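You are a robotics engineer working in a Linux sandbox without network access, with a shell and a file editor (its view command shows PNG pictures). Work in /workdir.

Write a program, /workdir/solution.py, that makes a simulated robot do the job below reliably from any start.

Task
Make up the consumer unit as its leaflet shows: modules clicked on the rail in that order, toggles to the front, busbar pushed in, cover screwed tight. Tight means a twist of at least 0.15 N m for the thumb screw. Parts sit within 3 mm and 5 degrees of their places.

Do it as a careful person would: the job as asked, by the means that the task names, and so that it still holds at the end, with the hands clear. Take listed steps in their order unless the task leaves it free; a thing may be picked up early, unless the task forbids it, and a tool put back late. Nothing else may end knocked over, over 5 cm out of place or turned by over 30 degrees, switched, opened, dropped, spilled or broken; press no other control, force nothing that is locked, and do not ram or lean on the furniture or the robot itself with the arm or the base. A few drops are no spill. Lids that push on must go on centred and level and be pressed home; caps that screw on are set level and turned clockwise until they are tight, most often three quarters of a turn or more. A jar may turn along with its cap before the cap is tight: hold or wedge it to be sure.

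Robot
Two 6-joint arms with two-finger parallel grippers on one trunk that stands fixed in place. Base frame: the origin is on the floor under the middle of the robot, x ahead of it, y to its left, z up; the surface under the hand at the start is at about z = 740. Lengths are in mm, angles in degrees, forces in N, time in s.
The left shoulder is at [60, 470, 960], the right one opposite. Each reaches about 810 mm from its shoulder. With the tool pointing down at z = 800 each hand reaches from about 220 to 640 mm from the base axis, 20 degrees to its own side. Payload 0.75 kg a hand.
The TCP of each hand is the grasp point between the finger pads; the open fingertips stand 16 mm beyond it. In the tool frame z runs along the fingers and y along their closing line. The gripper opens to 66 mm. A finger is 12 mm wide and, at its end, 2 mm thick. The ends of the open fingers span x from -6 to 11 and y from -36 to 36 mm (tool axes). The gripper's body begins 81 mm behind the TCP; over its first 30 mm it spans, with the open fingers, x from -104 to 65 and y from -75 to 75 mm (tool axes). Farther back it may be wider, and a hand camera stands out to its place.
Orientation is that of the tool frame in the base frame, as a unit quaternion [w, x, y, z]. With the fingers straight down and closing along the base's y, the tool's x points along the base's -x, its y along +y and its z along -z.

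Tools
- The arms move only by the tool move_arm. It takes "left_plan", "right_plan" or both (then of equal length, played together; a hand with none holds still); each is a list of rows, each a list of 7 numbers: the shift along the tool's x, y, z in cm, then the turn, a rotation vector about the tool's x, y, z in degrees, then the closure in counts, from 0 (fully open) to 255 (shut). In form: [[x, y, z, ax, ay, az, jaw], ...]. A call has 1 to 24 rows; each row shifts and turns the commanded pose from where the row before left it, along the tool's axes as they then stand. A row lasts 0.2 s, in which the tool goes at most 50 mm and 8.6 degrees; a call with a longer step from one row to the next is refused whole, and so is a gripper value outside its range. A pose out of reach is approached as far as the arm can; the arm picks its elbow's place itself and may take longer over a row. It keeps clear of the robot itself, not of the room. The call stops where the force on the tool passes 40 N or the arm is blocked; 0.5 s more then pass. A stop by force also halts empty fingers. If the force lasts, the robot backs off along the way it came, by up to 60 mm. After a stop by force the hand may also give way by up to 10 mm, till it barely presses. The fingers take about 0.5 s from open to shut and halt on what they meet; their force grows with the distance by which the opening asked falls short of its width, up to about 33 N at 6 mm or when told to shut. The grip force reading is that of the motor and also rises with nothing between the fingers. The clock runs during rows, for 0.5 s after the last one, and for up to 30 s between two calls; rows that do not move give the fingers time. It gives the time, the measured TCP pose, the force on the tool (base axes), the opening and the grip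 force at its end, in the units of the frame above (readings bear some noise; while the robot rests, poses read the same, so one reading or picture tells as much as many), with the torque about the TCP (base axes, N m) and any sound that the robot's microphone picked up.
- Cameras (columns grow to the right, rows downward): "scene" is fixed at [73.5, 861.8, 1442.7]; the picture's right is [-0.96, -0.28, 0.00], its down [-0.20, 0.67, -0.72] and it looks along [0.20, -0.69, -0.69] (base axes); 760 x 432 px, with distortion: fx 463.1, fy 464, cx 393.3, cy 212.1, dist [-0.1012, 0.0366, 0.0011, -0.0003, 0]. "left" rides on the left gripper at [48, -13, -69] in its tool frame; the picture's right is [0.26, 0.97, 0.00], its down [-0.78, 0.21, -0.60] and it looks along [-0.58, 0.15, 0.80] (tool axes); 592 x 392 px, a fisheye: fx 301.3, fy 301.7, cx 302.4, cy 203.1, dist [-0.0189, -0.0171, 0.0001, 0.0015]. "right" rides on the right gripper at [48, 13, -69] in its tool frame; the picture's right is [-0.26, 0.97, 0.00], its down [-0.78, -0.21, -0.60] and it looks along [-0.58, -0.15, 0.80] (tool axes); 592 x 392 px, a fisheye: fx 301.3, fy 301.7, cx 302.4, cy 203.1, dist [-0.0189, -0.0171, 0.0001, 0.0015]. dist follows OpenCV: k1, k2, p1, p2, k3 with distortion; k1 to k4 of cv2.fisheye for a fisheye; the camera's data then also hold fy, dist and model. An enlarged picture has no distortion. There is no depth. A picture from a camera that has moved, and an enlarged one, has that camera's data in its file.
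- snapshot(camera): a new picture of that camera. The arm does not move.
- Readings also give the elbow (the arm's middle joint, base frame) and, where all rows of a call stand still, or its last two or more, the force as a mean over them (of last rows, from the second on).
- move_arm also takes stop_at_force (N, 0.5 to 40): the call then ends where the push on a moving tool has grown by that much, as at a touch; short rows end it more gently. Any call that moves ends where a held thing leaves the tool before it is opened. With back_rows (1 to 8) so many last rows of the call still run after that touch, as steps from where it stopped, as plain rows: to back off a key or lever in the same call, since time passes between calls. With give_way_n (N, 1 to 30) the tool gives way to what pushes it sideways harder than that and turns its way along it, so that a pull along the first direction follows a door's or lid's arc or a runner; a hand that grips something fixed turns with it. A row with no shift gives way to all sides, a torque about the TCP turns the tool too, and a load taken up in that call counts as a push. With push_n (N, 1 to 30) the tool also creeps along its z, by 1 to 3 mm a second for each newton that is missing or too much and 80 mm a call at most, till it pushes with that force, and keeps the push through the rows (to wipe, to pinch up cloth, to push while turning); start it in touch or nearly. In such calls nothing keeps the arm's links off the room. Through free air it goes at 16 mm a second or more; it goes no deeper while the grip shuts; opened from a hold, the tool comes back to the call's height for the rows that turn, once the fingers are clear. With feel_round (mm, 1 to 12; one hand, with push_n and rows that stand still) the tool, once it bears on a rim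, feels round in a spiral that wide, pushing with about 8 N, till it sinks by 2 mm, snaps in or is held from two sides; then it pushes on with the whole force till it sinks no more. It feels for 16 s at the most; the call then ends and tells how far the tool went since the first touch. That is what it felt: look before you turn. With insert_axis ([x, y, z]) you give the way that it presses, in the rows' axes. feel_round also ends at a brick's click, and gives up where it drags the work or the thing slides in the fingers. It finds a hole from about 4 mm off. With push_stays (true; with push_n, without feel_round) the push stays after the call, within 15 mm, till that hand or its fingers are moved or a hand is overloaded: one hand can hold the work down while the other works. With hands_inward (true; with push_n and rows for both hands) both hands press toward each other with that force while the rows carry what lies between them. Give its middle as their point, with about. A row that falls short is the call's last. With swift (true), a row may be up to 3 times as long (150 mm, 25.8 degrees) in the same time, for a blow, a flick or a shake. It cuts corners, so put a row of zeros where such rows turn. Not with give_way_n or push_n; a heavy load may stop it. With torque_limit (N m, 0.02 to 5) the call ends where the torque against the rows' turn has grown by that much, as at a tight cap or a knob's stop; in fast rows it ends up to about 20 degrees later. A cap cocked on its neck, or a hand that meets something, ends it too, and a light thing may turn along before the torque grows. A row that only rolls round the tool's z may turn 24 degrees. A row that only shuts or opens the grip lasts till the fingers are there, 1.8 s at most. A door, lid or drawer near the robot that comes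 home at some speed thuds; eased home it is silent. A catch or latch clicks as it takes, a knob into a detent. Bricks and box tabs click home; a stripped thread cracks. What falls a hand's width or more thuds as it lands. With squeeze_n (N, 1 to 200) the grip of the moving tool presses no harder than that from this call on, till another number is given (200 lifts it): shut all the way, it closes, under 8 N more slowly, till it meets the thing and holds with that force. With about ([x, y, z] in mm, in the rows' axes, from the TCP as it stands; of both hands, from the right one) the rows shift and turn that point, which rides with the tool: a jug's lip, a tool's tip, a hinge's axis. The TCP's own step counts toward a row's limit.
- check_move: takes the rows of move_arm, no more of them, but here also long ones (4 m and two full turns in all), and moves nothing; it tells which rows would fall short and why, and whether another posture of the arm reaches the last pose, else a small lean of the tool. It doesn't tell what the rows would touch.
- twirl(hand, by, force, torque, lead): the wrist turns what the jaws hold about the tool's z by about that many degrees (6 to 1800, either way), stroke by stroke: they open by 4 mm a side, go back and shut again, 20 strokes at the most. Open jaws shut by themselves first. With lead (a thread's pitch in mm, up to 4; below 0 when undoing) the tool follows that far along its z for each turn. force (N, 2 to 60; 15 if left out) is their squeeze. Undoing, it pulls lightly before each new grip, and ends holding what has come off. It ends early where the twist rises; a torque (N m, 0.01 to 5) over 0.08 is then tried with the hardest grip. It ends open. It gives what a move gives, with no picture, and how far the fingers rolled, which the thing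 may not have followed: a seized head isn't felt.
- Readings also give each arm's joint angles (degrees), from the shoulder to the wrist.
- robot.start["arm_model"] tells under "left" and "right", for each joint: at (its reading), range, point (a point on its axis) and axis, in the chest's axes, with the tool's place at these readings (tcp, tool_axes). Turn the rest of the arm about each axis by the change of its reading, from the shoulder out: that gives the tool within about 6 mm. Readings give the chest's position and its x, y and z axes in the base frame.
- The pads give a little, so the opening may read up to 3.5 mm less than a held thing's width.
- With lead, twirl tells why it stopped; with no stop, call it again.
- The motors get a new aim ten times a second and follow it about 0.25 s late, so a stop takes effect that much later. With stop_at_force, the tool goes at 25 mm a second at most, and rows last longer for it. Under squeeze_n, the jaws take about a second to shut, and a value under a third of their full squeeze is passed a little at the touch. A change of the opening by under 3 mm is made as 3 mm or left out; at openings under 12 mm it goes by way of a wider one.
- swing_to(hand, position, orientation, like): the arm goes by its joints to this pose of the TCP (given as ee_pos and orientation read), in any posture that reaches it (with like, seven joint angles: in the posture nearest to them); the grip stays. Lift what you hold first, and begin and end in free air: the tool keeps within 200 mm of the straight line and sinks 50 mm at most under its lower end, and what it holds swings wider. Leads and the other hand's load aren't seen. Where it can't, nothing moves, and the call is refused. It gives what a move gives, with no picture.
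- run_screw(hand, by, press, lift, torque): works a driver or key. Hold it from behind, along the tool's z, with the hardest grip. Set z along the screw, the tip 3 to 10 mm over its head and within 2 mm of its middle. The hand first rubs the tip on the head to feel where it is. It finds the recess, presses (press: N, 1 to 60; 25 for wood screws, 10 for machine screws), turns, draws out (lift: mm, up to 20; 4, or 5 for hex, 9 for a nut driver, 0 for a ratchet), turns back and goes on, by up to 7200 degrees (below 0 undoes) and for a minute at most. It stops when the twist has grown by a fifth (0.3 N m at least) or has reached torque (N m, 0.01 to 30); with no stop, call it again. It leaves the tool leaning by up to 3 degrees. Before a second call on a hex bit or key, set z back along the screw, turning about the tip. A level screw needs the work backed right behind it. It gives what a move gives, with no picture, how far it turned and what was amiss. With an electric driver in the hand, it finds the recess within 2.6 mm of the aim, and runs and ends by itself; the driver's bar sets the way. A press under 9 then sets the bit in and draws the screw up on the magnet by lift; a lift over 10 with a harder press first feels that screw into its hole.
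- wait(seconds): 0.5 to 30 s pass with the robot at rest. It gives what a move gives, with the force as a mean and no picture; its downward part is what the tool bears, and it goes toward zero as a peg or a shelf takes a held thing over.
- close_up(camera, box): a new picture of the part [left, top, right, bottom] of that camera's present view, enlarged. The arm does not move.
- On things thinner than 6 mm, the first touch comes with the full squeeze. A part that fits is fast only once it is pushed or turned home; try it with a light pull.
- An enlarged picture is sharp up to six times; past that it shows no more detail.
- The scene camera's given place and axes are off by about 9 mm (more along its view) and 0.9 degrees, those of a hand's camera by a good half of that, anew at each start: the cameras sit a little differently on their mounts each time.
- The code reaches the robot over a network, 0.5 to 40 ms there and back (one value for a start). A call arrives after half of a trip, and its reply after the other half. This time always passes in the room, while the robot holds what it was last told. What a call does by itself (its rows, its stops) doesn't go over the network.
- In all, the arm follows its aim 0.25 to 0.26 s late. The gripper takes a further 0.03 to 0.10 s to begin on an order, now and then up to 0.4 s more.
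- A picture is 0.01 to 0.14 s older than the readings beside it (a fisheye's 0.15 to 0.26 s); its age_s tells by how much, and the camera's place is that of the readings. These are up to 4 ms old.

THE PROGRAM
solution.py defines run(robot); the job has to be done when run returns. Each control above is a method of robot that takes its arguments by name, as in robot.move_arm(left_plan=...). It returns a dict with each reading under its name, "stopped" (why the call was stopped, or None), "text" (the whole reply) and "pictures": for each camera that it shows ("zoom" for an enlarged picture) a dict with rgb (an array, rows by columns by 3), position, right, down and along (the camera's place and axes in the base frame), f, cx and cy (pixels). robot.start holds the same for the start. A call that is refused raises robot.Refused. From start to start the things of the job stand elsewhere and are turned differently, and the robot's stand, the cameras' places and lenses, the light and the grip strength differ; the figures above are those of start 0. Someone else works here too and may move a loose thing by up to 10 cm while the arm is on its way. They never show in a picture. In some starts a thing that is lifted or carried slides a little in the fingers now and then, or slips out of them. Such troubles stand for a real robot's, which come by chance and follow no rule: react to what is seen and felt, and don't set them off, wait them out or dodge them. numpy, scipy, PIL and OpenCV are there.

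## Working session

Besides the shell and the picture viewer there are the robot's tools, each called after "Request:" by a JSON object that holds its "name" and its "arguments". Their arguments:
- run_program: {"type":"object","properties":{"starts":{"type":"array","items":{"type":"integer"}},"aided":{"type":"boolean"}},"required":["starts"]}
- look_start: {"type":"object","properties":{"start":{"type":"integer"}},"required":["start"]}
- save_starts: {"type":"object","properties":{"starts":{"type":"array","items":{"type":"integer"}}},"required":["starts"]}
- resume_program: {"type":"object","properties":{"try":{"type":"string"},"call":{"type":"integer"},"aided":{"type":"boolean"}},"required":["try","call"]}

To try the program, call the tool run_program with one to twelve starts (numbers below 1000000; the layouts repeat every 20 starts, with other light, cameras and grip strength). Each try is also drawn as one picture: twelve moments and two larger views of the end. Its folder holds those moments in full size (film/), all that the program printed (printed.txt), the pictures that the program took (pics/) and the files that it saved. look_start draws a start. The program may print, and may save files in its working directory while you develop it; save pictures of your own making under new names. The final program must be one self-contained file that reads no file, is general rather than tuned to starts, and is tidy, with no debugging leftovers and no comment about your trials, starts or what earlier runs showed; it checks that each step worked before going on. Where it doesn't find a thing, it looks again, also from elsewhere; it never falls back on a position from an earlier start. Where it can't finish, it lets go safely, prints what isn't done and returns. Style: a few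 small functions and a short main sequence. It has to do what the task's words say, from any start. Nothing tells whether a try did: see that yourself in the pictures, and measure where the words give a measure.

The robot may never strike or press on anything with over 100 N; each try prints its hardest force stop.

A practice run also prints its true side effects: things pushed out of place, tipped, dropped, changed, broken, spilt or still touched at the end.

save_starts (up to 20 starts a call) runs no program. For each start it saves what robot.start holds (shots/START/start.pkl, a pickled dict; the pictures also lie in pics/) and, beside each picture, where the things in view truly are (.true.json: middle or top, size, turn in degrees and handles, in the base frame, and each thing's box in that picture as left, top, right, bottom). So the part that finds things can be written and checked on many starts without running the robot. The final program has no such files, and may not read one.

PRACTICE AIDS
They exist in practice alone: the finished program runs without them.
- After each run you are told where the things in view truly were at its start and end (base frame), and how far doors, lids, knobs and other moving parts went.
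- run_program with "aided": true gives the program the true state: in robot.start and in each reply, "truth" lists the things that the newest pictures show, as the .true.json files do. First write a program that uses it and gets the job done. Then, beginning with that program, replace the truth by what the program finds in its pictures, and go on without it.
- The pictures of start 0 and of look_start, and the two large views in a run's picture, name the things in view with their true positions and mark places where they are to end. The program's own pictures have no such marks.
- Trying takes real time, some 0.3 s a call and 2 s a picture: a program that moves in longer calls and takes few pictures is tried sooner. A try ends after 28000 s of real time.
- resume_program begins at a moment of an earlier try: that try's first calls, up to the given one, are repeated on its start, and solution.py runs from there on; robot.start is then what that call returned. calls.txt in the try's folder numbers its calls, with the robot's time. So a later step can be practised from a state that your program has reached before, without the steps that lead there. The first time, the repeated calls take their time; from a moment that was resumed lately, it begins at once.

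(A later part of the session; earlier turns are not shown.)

```bash
cd /workdir; for s in 21 22 23; do echo "== $s"; sed -n '/STEP 11/,$p' runs/037_start$s/dev.log | grep -v "refind unit\|held" | cut -c1-150 | sed 's/  */ /g' | head -62; done
```

```text
== 21
STEP 11 put the cover on
TAKE cover left [368.46 558.27 750.35 0. 0. -90.26] tool z [-0. 0. -1.] (11.5, 30, 0, True) t 791.2
 refind cover 0.84 [ 1.17 1.08 -0.3 0.3 0.06 -0.03] 103
 settled [ 0.4 -0.01 -0.69 0.09 0.04 -0.13]
 grip vs plan [-0.42 -1.25 -0.43 1.08 -2.46 0.28]
 off [-5.54 1.43 78.21 0.64 2.32 -0.18]
 off [ 0.01 2.38 52.07 -0.12 -0.07 0.16]
 off [ 0.25 -0.58 31.84 -0.15 0.13 -0.03]
 off [ 0.18 0. 24.14 0.02 0.84 0.05]
 bear 0 [ 0 0 12] [ 1.74 3.8 18.27 0.48 -0.69 0.08] [2.9, 0.3, 11.4] popsnap 836.3
 bear 0 [ 0 0 12] [ 0.49 1.31 14.33 0.25 -0.28 0.05] [-11.4, 1.5, -3.2] popsnap 839.4
 bear 0 [ 0 0 12] [ 0.4 1.05 13.48 0.1 -0.25 0.13] [15.0, -1.3, -8.4] popsnap 841.7
 bear 0 [0 0 6] [ 1.01 1.93 9.05 0.01 -0.31 0.19] [1.9, -1.2, 3.9] popsnap 843.6
 off [ 1.45 1.53 8.84 0.19 -0.03 -0.15]
 bear 2 [ 0 0 -2] [-0.56 0.43 0.48 0.03 -0.2 0.36] [0.1, 0.7, 16.4] popsnap 851.1
 refind cover 0.87 [-2.7 0.08 1.16 -0.97 0.56 0.47] 115
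 cover [-0.06 -2.7 1.16 -0.55 -0.98 0.47]
CHECKPOINT 12 call 458
STEP 12 stand the right screw
TAKE screw left [501.23 198.57 752.35 0. -0. 152.94] tool z [ 0. 0. -1.] (22.6, 36, 0.0, True) t 855.0
 refind screw 0.84 [ 1.52 -0.94 2.4 0.24 0.05 -3.99] 116
 settled [ 0.72 -0.59 -0.25 -0.28 0.08 0.18]
 grip vs plan [-1.53 -0.07 0.31 0.16 0.12 0.75]
 off [ 0.01 -0.15 38.09 0.67 0.7 -0.61]
 off [ 0.43 -0.15 22.88 0.38 0.27 -0.33]
 off [ 0. 0.08 15.08 0.22 -0.33 -0.39]
 settled [-0.37 0.27 10.68 -0.15 0.05 0.38]
 bear 2 [0. 0. 0.] [ 1.49 1.16 0.96 -0. -0.09 0.31] [2.2, -1.0, 5.5] popsnap 882.1
 press 8 [-0.27 0.69 -1.53 0.04 0.37 -0.04] [1.7, -0.3, 7.3] popsnap
 bear 0 [-0.23 0.64 7.47] [ 0.57 0.67 6.69 0.05 0.36 -0.1 ] [0.4, -0.3, -8.4] popsnap 886.4
 off [ 2.63 1.21 18.98 0.63 -0.55 0.03]
 settled [ 0.22 -0.64 11.25 0.17 0.03 0.15]
 bear 2 [0. 0. 0.] [-0.3 -0.52 -0.58 -0.34 -0.09 -0.08] [0.2, -2.1, 10.3] popsnap 893.7
 press 8 [-0.3 -0.52 -0.59 -0.34 -0.09 -0.19] [-6.0, 6.4, 14.3] popsnap
 bear 0 [-0.35 -0.46 8.41] [-1.84 -1.73 4.6 -0.72 0.17 -0.34] [-0.2, 0.8, -9.2] popsnap 898.0
CHECKPOINT 13 call 495
STEP 13 start the right screw
 refind screw 0.81 [ 0.42 0.35 1.07 0.57 -0.31 1.42] 127
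 knob [ 84.66 -71.59 56.08 0.31 0.56 1.43]
 stroke 0.140 -99.0 21.6 None popsnap
 twist 0.067
 stroke -0.009 -100.0 21.4 None popsnap
CHECKPOINT 14 call 518
STEP 14 stand the left screw
TAKE screw left [500.75 144.84 752.35 0. 0. -43.25] tool z [-0. 0. -1.] (22.6, 36, 0.0, True) t 933.5
 refind screw 0.83 [ 1.09 -0.22 2.66 0. 0.29 -2.87] 128
 settled [ 0.76 -0.16 -0.02 0.03 -0.11 0.03]
 grip vs plan [ 0.58 0.04 -0.51 -0.4 0.06 0.04]
 off [ 0.63 0.29 43.03 -0.12 -0.23 -0.01]
 off [-0.09 0.19 21.63 -0.23 -0. 0.23]
 off [ 0.24 0.6 15.23 0.19 0.17 -0.16]
 settled [ 0.04 -0.13 10.81 0.49 -0.09 -0.3 ]
 bear 2 [0. 0. 0.] [-0.53 -0.63 2.05 0.12 -0.12 -0.04] [-5.3, 1.8, 19.9] popsnap 958.0
 press 8 [-0.59 -0.77 1.8 0.07 -0.09 -0.02] [-7.9, 5.2, 13.8] popsnap
 bear 0 [-0.45 -0.94 10.64] [-1.89 -4.33 6.88 -0.6 -0.09 0.05] [1.5, 1.5, -10.6] popsnap 962.3
CHECKPOINT 15 call 543
STEP 15 tighten the left screw
 refind screw 0.75 [ 0.41 -0.41 2.31 -0.26 0.37 0.4 ] 137
 knob [-84.57 -71.59 57.31 -0.37 -0.26 0.4 ]
 stroke 0.101 -99.0 21.6 None popsnap
 twist 0.127
 stroke 0.013 -99.0 21.6 None popsnap
== 22
STEP 11 put the cover on
TAKE cover left [344.22 460.73 747.45 0. 0. -89.86] tool z [-0. 0. -1.] (11.5, 30, 0, True) t 923.5
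 refind cover 0.83 [-1.31 0.93 -0.02 0.36 0.28 -0.06] 109
 settled [ 0.04 0.53 0.17 0.25 -0.12 -0.08]
 grip vs plan [-0.15 -1.47 0.99 0.99 -1.46 -0.01]
 off [-3.6 2.06 84.18 1.01 0.74 0.01]
 off [-3.04 -0.05 46.98 0.04 0.7 -0.75]
 off [ 0.69 1.09 32.49 -0.21 -0.1 0.22]
 off [-1. -0.41 22.45 0.5 0.5 0.04]
 bear 0 [ 0 0 12] [-1.06 -1.97 15.13 -0.05 0. -0.37] [-0.5, 0.4, 1.3] snap 968.9
 bear 0 [ 0 0 12] [-2.18 -1.07 13.06 0.17 0.12 0.1 ] [-8.4, 4.2, -2.6] snap 971.7
 bear 0 [0 0 6] [-1.79 -1.59 6.18 -0.18 0.31 -0.08] [-9.3, 6.1, -0.7] snap 973.6
 off [-1.99 -0.35 7.01 0.11 0.55 0.5 ]
 bear 2 [ 0 0 -2] [ 0.9 1.99 2.49 0.19 -0.36 0.29] [-3.4, 1.5, 15.0] snap 980.2
 refind cover 0.91 [-0.43 0.34 -0.54 -0.16 0.42 0.3 ] 121
 cover [-0.34 -0.43 -0.53 -0.42 -0.15 0.3 ]
CHECKPOINT 12 call 501
STEP 12 stand the right screw
TAKE screw left [479.8 51.05 749.45 0. -0. 133.21] tool z [ 0.18 -0.19 -0.97] (22.6, 36, 1.0, True) t 984.2
 refind screw 0.80 [ 0.43 -1.71 2.31 -0.14 -0.24 0.18] 122
 settled [ 0.34 -0.55 -0.63 -0.34 -0.02 0.09]
 grip vs plan [ 0.46 0.03 -1.73 0.17 0.65 -0.08]
 off [-0.38 1. 45.04 0.18 0.45 0.7 ]
 off [ 0.35 -0.73 18.67 0.12 -0.19 0.17]
 off [ 0.34 -0.47 15.05 0.08 -0.23 0.21]
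 settled [ 0.25 -0.13 11.16 -0.02 -0.01 -0.08]
 bear 2 [0. 0. 0.] [ 2.06 -0.53 3.32 0.14 -0.39 -0.15] [-0.1, 1.4, 13.0] snap 1010.3
 press 8 [ 1.79 -1.1 1.5 -0.05 -0.31 0.58] [-2.2, 3.4, 7.6] snap
 bear 0 [ 1.85 -1.25 10.45] [ 2.08 -2. 9.96 -0.13 -0.01 0.39] [-0.5, 1.9, -9.3] snap 1014.7
 off [-1.67 0.01 16.11 0.34 -0.07 0.19]
 settled [-0.99 -0.46 10.57 0.01 0.27 0.03]
 bear 2 [0. 0. 0.] [-0.48 -1.69 2.33 -0.33 0.23 -0.06] [-0.7, 1.2, 15.5] snap 1024.7
 press 8 [-0.65 -1.56 2.07 -0.32 0.27 0.02] [-3.6, 4.5, 15.5] snap
 bear 0 [-1.34 -2.06 10.89] [-1.9 -1.86 11.03 -0.04 0.25 0.13] [6.0, -8.3, -6.7] snap 1029.1
 off [ 0.32 2.43 14.72 0.66 -0.43 0.22]
 settled [ 1.33 0.99 10.7 -0.13 0.21 -0.04]
 bear 2 [1.2 1.2 0. ] [ 1.75 1.27 4.07 -0.06 0.08 -0.02] [-1.7, -0.9, 12.9] snap 1036.7
TROUBLE the left arm was stopped: stopped in row 2 (left hand): the force on the tool passed its limit at 40 N (the readings are from after the stop);
 off [-1.07 1.5 46.11 0.64 -0.57 0.48]
 off [-0.65 -2.01 17.76 -0.11 0.2 0.21]
 off [-1.1 -0.88 14.67 -0.1 0.35 0.58]
 settled [ 0.1 0.75 12.57 0.15 -0.33 -0.1 ]
 bear 2 [0. 0. 0.] [ 0.7 -0.57 1.45 -0.11 -0.16 -0.09] [-3.0, 6.6, 10.7] snap 1052.2
 press 8 [ 0.66 -0.6 1.42 -0.13 -0.16 -0.03] [-4.5, 4.8, 11.6] snap
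 bear 0 [ 0.75 -0.89 10.28] [ 0.79 -1.9 11.69 0.05 -0.24 0.12] [0.9, -1.1, -7.4] snap 1056.6
 off [-0.35 0.39 16.09 0.17 0.08 -0.48]
 settled [ 1.55 0.62 12.4 0. -0.21 0.25]
 bear 2 [0. 0. 0.] [-0.68 -1.33 1.85 -0.2 -0.16 0.37] [-1.1, -3.4, 17.2] snap 1066.9
 press 8 [-0.64 -1.52 1.68 -0.17 -0.12 0.29] [-7.5, 10.1, 11.9] snap
 bear 0 [-1.11 -1.79 10.32] [-2.76 -2.22 9.87 -0.08 0.07 -0.17] [-0.2, -0.3, -8.2] snap 1071.3
 off [ 0.53 1.85 15.09 0.24 -0. 0.18]
 settled [ 0.92 1.74 10.69 0.02 0.17 0.13]
 bear 2 [1.2 1.2 0. ] [ 0.61 -0.13 2.06 -0.19 0.1 0.07] [0.4, 0.9, 14.5] snap 1078.9
 press 8 [ 0.61 -0.13 1.92 -0.2 0.11 0.06] [0.0, -0.9, 18.8] snap
 bear 0 [ 0.6 -0.14 10.9 ] [-0.15 -0.66 10.5 -0.03 -0.04 0.13] [0.0, 1.2, -8.5] snap 1083.3
 off [-0.88 -1.84 15.24 0.22 -0.4 0.01]
 settled [-2.5 -1.57 9.78 -0.1 0.11 0.06]
 bear 2 [-1.2 -1.2 0. ] [-0.63 -0.58 7.79 0.36 -0.57 -0.2 ] [-0.2, 1.4, 16.0] snap 1093.2
 off [-0.63 -0.84 15.02 -1.18 2.07 -0.24]
 settled [ 1.38 -0.73 11.43 -0.03 0.11 0.08]
 bear 2 [ 1.2 -1.2 0. ] [ 1.86 -0.13 1.48 -0.03 0.07 0.05] [0.9, -3.6, 12.2] snap 1102.8
 press 8 [ 1.83 -0.15 1.38 -0.03 0.08 0.05] [-6.6, 7.8, 13.6] snap
== 23
STEP 11 put the cover on
TAKE cover left [321.85 603.66 749.69 -0. 0. -88.87] tool z [-0. -0. -1.] (11.5, 30, 0, True) t 604.5
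 refind cover 0.84 [-2.46 1.56 -0.96 -0.17 0.23 0.04] 93
 settled [-0.82 -0.33 -0.87 0.04 0.41 0.26]
 grip vs plan [ 0.11 -2.25 -1.62 0.56 1.55 0.05]
 off [-3.63 1.71 83.41 1.75 0.95 0.66]
 off [-0.39 2.16 51.93 0.39 0.24 0.09]
 off [-1.48 0.65 33.96 0.22 0.19 -0.01]
 off [ 0.25 -0.05 23.44 0.18 -0.28 0.09]
 bear 0 [ 0 0 12] [ 0.1 0.93 12.85 -0. 0.09 -0.04] [1.0, -1.0, 2.2] snap 649.8
 bear 0 [0 0 6] [ 0.65 0.89 7.11 -0.07 0.03 -0.03] [1.8, -0.8, 2.7] snap 651.7
 off [ 2.7 0.13 7.39 -0.01 -0.2 -0.32]
 bear 2 [ 0 0 -2] [-1.14 -0.05 0.44 0.07 0.08 0.12] [0.8, -1.7, 15.9] snap 659.6
 refind cover 0.85 [-0.07 0.44 -1.42 0.22 -0.12 -0.04] 105
 cover [-0.44 -0.06 -1.42 0.12 0.22 -0.04]
CHECKPOINT 12 call 369
STEP 12 stand the right screw
TAKE screw left [461.73 194. 751.69 0. -0. 154.2 ] tool z [ 0. 0. -1.] (22.6, 36, 0.0, True) t 664.1
 refind screw 0.89 [-1.49 0.48 1.24 0.13 0.18 -2.06] 106
 settled [-0.46 0.56 -1.75 0.16 0.19 -0.03]
 grip vs plan [ 1.19 -0.08 -2.69 -0.06 -0.98 0.6 ]
 off [-1.96 -1.18 39.62 -0.29 0.54 -0.46]
 off [ 0.37 0.88 22.59 0.3 0.08 -0.82]
 off [ 1.22 -1.31 15.46 -0.08 -0.4 -0.62]
 settled [-0.68 0.41 10.98 -0.05 0.08 0.19]
 bear 2 [0. 0. 0.] [ 0.68 0.53 3.14 -0.09 0.13 0. ] [-0.9, 1.9, 14.4] snap 689.7
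 press 8 [ 0.28 -0.81 1.14 -0.4 0.27 -0.22] [0.5, -3.1, 12.1] snap
 bear 0 [ 0.37 -0.92 10.14] [ 0.31 -0.74 10.17 0.07 -0.14 -0.39] [0.9, -0.7, -8.1] snap 694.1
 off [ 0.17 0.69 15.66 0.61 0.1 -0.45]
 settled [-0.5 -0.01 11.13 -0.06 -0.13 0.18]
 bear 2 [0. 0. 0.] [ 0.09 -0.46 1.98 -0.04 0.03 0.12] [1.8, -1.9, 21.4] snap 701.7
 press 8 [ 0.13 -0.47 1.74 0.04 0.01 0.03] [2.5, -2.3, 21.0] snap
 bear 0 [ 0.22 -0.58 10.74] [-0.64 -1.75 8.42 -0.14 0.32 -0.12] [1.6, -1.8, -8.4] snap 706.1
 off [ 0.64 1.33 14.81 0.17 0.03 -0.55]
 settled [ 0.79 1.79 11.39 0.15 0.21 0.3 ]
 bear 2 [1.2 1.2 0. ] [ 1.11 -0.35 1.42 -0.41 0.16 0.38] [-3.2, 2.4, 18.1] snap 713.3
 press 8 [ 1.15 -0.31 1.15 -0.36 0.11 0.34] [-0.4, -2.9, 21.1] snap
 bear 0 [ 1.23 -0.51 10.03] [ 0.81 -1.17 7.92 -0.23 0.02 0.31] [-0.6, 1.0, -9.2] snap 717.6
 off [-0.83 -1.73 16.49 0.93 -0.36 -0.65]
 settled [-1.13 -0.96 11.11 0.07 -0.05 -0.09]
 bear 2 [-1.2 -1.2 0. ] [ 0.53 -0.77 1.29 -0.09 -0.19 0.44] [-0.7, -1.8, 8.8] snap 725.1
 press 8 [ 0.36 -0.72 1.1 -0.09 -0.15 0.26] [-2.8, -1.0, 11.9] snap
 bear 0 [ 0.14 -0.92 10.12] [ 0.3 -0.42 8.83 -0.14 0.01 0.23] [0.8, 0.9, -9.1] snap 729.5
 off [ 1.83 0.52 16.58 0.39 -0.05 0.11]
 settled [ 1.57 -1.18 11.45 0.43 -0.06 -0.09]
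 bear 2 [ 1.2 -1.2 0. ] [ 0.84 -1.18 0.99 0.18 -0.07 -0.2 ] [1.1, -0.5, 15.5] snap 736.5
 press 8 [ 0.92 -1.37 0.89 0.1 -0.15 -0.34] [-4.7, 6.5, 9.3] snap
 bear 0 [ 0.92 -1.37 9.88] [-0.62 -3.16 8.43 -0.38 0.04 -0.32] [0.4, -1.7, -7.6] snap 740.9
 off [-0.46 1.54 16.1 -0.17 0.21 0.55]
 settled [-1.32 1.97 11.33 0.25 -0.14 0.01]
 bear 2 [-1.2 1.2 0. ] [-0.03 0.7 1.58 -0.1 0.27 -0.08] [3.2, -1.0, 16.9] snap 750.6
 press 8 [-0.03 0.7 1.58 -0.1 0.27 -0.08] [-3.4, 3.2, 15.6] snap
 bear 0 [ 0.14 0.48 10.58] [ 1.01 0.52 9.11 -0.39 0.4 -0.1 ] [1.9, -1.1, -8.1] snap 755.0
TROUBLE the screw did not catch in its post 756.3
 off [ 1.13 0.13 44.43 0.2 -0.46 -0.42]
 off [-0.25 0.26 21.66 0.12 -0.45 -0.21]
 off [-0.97 -0.9 12.99 -0.18 1.02 0.45]
 settled [-0.02 -0.01 11.18 -0.31 -0.33 -0.31]
 bear 2 [0. 0. 0.] [ 0.47 -0.24 1.32 -0.22 -0.24 0.13] [-1.2, -2.1, 13.4] snap 769.6
 press 8 [ 0.47 -0.24 1.22 -0.22 -0.24 0.09] [-2.3, -0.1, 13.2] snap
 bear 0 [ 0.55 -0.34 10.13] [-0.24 -1.06 9.53 -0.29 -0.24 0.46] [0.8, 0.4, -9.6] snap 774.0
 off [-0.51 1.41 16.38 0.2 0.25 0.5 ]
```

```bash
cd /workdir; for s in 23 34 30 33 31; do echo "== $s"; sed -n '/STEP 9/,/STEP 10/p' runs/037_start$s/dev.log | tail -14 | cut -c1-150 | sed 's/  */ /g'; done;  for s in 21 22 23 27 33; do echo "== 035 $s"; sed -n '/STEP 9/,/STEP 10/p' runs/035_start$s/dev.log | grep "touch\|press\|slid" | tail -7 | cut -c1-150 | sed 's/  */ /g'; done
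```

```text
== 23
 held blank 0.89 [ 0.01 0.02 -0.07 -0.08 0.01 -0.1 ] w 44.1 73
 refind unit 0.90 [ 0.67 0.29 0.78 -0.02 -0.15 -0.02] 74
 off [ 5.24 2.02 27.84 -0.2 0.13 0.2 ]
 held blank 0.87 [-0.06 -0.07 0.59 -0.13 0.2 -0.13] w 44.1 75
 refind unit 0.89 [-0.27 0.31 -0.02 -0.02 0.04 0.14] 76
 off [-0.51 3.86 12.26 0.26 -0.44 0.13]
 bear 3 [-1.5 2.2 2. ] [-1.4 1.43 4.18 0.19 -0.11 0.24] [-1.7, -0.6, 14.1] 516.5
 bear 3 [-2.5 -8. 2. ] [-1.6 -2.82 3.06 0.71 -0.35 0.23] [14.1, -11.6, -1.4] 518.6
 bear 3 [-1.5 0. 2. ] [-1.79 -2.06 2.3 -0.06 0.09 0.17] [-10.9, 6.4, 7.8] 520.0
 press 8 [-1.79 -1.96 2.2 -0.15 0.01 0.17] [-3.9, -0.5, 15.0] 
 press 12 [-1.93 -1.91 2.1 -0.16 0.02 0.17] [-4.2, -1.3, 17.7] 
 press 16 [-2.56 -2.22 -1.81 -0.34 0.26 0.16] [1.4, -7.2, 18.5] snap
CHECKPOINT 10 call 308
STEP 10 push the busbar in
== 34
 off [ 6.61 0.01 90.1 -0.03 0.25 -0.19]
 held blank 0.89 [ 0.03 -0.03 -0.13 -0.02 -0.03 -0.07] w 43.7 87
 refind unit 0.80 [ 0.53 -0.42 0.62 -0.11 -0.16 0.02] 88
 off [ 3.91 2.29 29.31 -0.12 0.24 0.14]
 held blank 0.88 [-0. 0.03 0.11 -0.1 0.07 -0.04] w 43.7 89
 refind unit 0.77 [-0.82 -0.38 0.39 -0.03 0.08 0.04] 90
 off [-0.86 3.64 11.62 0.07 -0.37 0.11]
 bear 3 [-1.5 2.2 2. ] [-2.57 1.43 3.59 -0.13 0.23 0.16] [-0.1, -1.4, 12.4] 909.9
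 bear 3 [-2.5 -8. 2. ] [-2.96 -5.97 2.97 0.18 -0.06 -0.26] [11.7, -14.8, -1.7] 912.0
 bear 3 [-1.5 0. 2. ] [-2.38 -1.67 2.12 -0.03 0.1 0.11] [-11.2, 11.4, 8.1] 914.0
 press 8 [-2.45 -1.24 0.37 -0.26 0.35 0.11] [-10.0, 8.6, 12.3] 
 press 12 [-1.47 -0.52 -1.74 -0.16 0.03 0.09] [3.5, -8.6, 21.4] snap
CHECKPOINT 10 call 473
STEP 10 push the busbar in
== 30
 held blank 0.93 [-0.28 0.04 1.35 -0.1 -0.52 0.05] w 43.7 129
 refind unit 0.88 [-0.53 0.99 -0.08 -0.01 0.05 -0.15] 130
 off [ 6.7 0.74 88.82 -0.34 0.11 -0.3 ]
 held blank 0.86 [-0.05 -0.11 0.12 0.01 0.03 -0.14] w 43.7 131
 refind unit 0.86 [ 0.27 -0.39 0.63 -0.03 -0.04 0.06] 132
 off [ 4.87 1.55 26.89 -0.25 -0.03 0.25]
 held blank 0.85 [ 0.12 0.02 -0.05 -0.06 0.1 -0.08] w 43.7 133
 refind unit 0.83 [ 0.56 0.16 0.33 0.09 -0.05 0.06] 134
 off [-0.64 2.33 11.92 0.06 -0.55 0.22]
 bear 3 [-1.5 2.2 2. ] [-1.55 -0.73 1.95 -0.37 0.18 0.33] [3.8, -8.1, 11.8] 1516.0
 bear 3 [-2.5 -8. 2. ] [-1.83 -2.54 2.42 0.63 -0.28 0.13] [15.5, -22.2, -1.5] pop 1517.9
 bear 3 [-1.5 0. 2. ] [-2.2 -3.65 2.77 0.25 0.17 -0.24] [-12.6, 14.1, 8.2] popsnap 1519.2
CHECKPOINT 10 call 821
STEP 10 push the busbar in
== 33
 held blank 0.91 [-0.2 -0.01 1.05 -0.08 -0.63 0.07] w 43.7 79
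 refind unit 0.90 [-0.57 0.27 -0.86 0.03 0.14 0.03] 80
 off [ 5.98 0.82 88.85 0.1 0.5 -0.39]
 held blank 0.87 [ 0.03 -0.07 -0.06 0.03 0.01 -0.03] w 43.7 81
 refind unit 0.89 [ 0.61 -0.19 0.9 -0.05 -0.12 0.08] 82
 off [ 5.89 1.64 28.93 0.15 -0.17 -0.11]
 held blank 0.88 [-0.02 -0.04 0.4 -0.11 0.19 -0.09] w 43.7 83
 refind unit 0.86 [-0.1 -0.04 -0.07 0.01 -0.03 0.01] 84
 off [-0.3 3.38 14.93 0.23 -0.88 0.23]
 bear 3 [-1.5 2.2 2. ] [-1.5 -0.13 2.65 -0.47 0.08 0.18] [0.5, -3.8, 16.0] 669.9
 bear 3 [-2.5 -8. 2. ] [-2.2 -2.12 1.84 0.37 -0.48 0.17] [15.4, -16.4, -2.1] pop 672.1
 bear 3 [-1.5 0. 2. ] [-2.28 -2.25 1.89 0.03 -0.12 0.17] [-10.0, 6.7, 9.5] popsnap 673.4
CHECKPOINT 10 call 371
STEP 10 push the busbar in
== 31
 held blank 0.91 [ 0.04 -0.1 0.66 0.06 0.13 0.03] w 43.8 83
 refind unit 0.91 [-1.06 0.33 -1.74 -0.01 0.12 -0.11] 84
 off [ 7.05 0.43 89.16 -0.03 -0.17 -0.27]
 held blank 0.86 [-0.01 -0.13 0.12 -0.01 0.07 -0.09] w 43.8 85
 refind unit 0.89 [ 0.76 -0.23 1.24 -0.07 -0.09 0.04] 86
 off [ 4.53 0.72 29. 0.1 -0.37 0.34]
 held blank 0.84 [-0. 0.01 0.06 -0.02 0.03 -0.02] w 43.8 87
 refind unit 0.84 [ 0.26 0.12 -0.04 0.05 -0.07 0.05] 88
 off [-0.62 1.48 10.81 -0.11 -0.06 0.17]
 bear 3 [-1.5 2.2 2. ] [-1.12 1.56 3.71 0. -0.22 0.21] [0.8, -5.5, 12.7] 760.8
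 bear 3 [-2.5 -8. 2. ] [-3.62 -1.85 2.03 0.63 -0.63 0.09] [14.6, -18.1, -1.7] pop 763.0
 bear 3 [-1.5 0. 2. ] [-2.98 -1.33 1.8 0.19 -0.08 0.16] [-8.7, 10.1, 5.5] popsnap 764.3
CHECKPOINT 10 call 412
STEP 10 push the busbar in
== 035 21
 slid [ 0.68 2.67 3.23 0.66 -0.37 0.3 ] [10.0, -8.9, 0.0]
 press 8 [ 0.51 2.49 2.6 0.69 -0.4 0.3 ] [8.4, -8.3, 7.5] 
 press 12 [ 0.49 2.14 1.88 0.7 -0.48 0.29] [3.3, -2.6, 9.6] 
 press 16 [ 0.36 1.93 1.7 0.69 -0.46 0.28] [8.8, -7.7, 15.7] 
 press 20 [ 0.11 1.49 0.28 0.8 -0.51 0.31] [5.0, -6.3, 15.2] 
 press 24 [ 0.42 1.42 -0.06 0.86 -0.57 0.31] [1.1, -1.6, 18.8] 
 press 28 [ 0.65 1.38 -1.92 0.96 -0.72 0.32] [0.9, -2.2, 20.7] snap
== 035 22
 touch [-0.64 0.56 5.39 -0.28 0.37 0. ] [2.3, -2.0, 5.5] 1444.9
 slid [ 1.72 1.34 2.42 0.71 -0.53 -0.02] [5.6, -6.9, 0.5]
 press 8 [ 1.72 1.34 2.42 0.71 -0.53 -0.02] [5.1, -6.3, 7.0] 
 press 12 [ 1.94 1.35 2.43 0.76 -0.64 -0.02] [-1.7, 1.4, 8.5] 
 press 16 [ 1.89 1.32 2.33 0.76 -0.64 -0.02] [4.0, -5.9, 14.9] 
 press 20 [ 1.8 1.05 1.28 0.83 -0.72 -0.03] [1.1, 0.3, 14.1] 
 press 24 [ 1.7 0.71 -1.73 0.76 -0.58 0. ] [2.9, -2.4, 18.6] snap
== 035 23
 slid [ 0.55 0.94 3.41 -0.03 -0.32 0.25] [7.4, -4.4, 1.0]
 press 8 [ 0.45 0.71 3.02 -0.07 -0.45 0.17] [6.9, -2.1, 7.6] 
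 press 12 [ 0.37 0.51 2.26 0.01 -0.57 0.09] [6.4, -3.2, 12.4] 
 press 16 [ 0.53 0.42 1.94 0.14 -0.73 0.1 ] [3.8, -1.2, 17.7] 
 press 20 [ 0.75 0.43 1.73 0.43 -1.08 0.28] [2.7, -1.7, 22.2] 
 press 24 [ 0.26 0.34 0.17 0.7 -1.2 0.35] [0.0, -0.6, 17.4] 
 press 28 [ 0.71 -0.08 -1.64 0.7 -1.36 0.29] [2.2, -1.3, 20.0] snap
== 035 27
 slid [ 1.06 1.98 3.55 0.18 -0.59 0.06] [8.8, -11.0, 6.4]
 press 8 [ 0.6 1.66 2.1 0.22 -0.64 -0.01] [8.3, -9.3, 11.4] 
 press 12 [ 0.64 1.46 1.71 0.54 -1.14 0.02] [7.5, -8.7, 15.9] 
 press 16 [ 0.74 1.54 1.62 0.6 -1.23 0.02] [4.7, -7.1, 20.4] 
 press 20 [ 0.81 1.54 1.44 0.74 -1.41 0.02] [5.6, -5.8, 23.7] 
 press 24 [ 1.23 1.32 1.43 0.77 -1.45 -0.02] [-6.8, 9.0, 26.6] 
 press 28 [ 1.28 1.34 -2.04 0.76 -1.45 -0.02] [-1.2, 0.2, 26.8] snap
== 035 33
 slid [ 0.34 0.96 3.63 0.15 -0.4 0.28] [5.1, -5.7, 7.4]
 press 8 [ 0.24 0.85 2.46 0.28 -0.53 0.28] [5.4, -5.0, 12.9] 
 press 12 [ 1.15 1.2 1.88 0.6 -0.87 0.27] [5.6, -6.0, 17.5] 
 press 16 [ 2.06 1.85 0.8 0.97 -1.31 0.13] [5.6, -5.4, 20.1] 
 press 20 [ 3.14 2.33 0.22 1.28 -1.64 0.07] [2.0, -1.4, 23.9] 
 press 24 [ 3.48 2.73 -1.04 1.63 -1.94 0.09] [5.2, -4.6, 28.9] 
 press 28 [ 3.75 2.24 -4.72 1.89 -2.23 0.02] [1.4, -3.1, 23.7] snap
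```

```bash
cd /workdir; ls; wc -l src/*
```

```text
build.py
dev
old
pics
runs
shots
solution.py
src
start0
stub.py
tmp
      0 src/__pycache__
    262 src/arm.py
    197 src/bench.py
     63 src/calib.py
     74 src/dbg.py
    187 src/detect.py
     29 src/exp.py
     80 src/geo.py
      5 src/head.txt
    423 src/job.py
    196 src/parts.py
    104 src/plan.py
    190 src/vis.py
   1810 total
```

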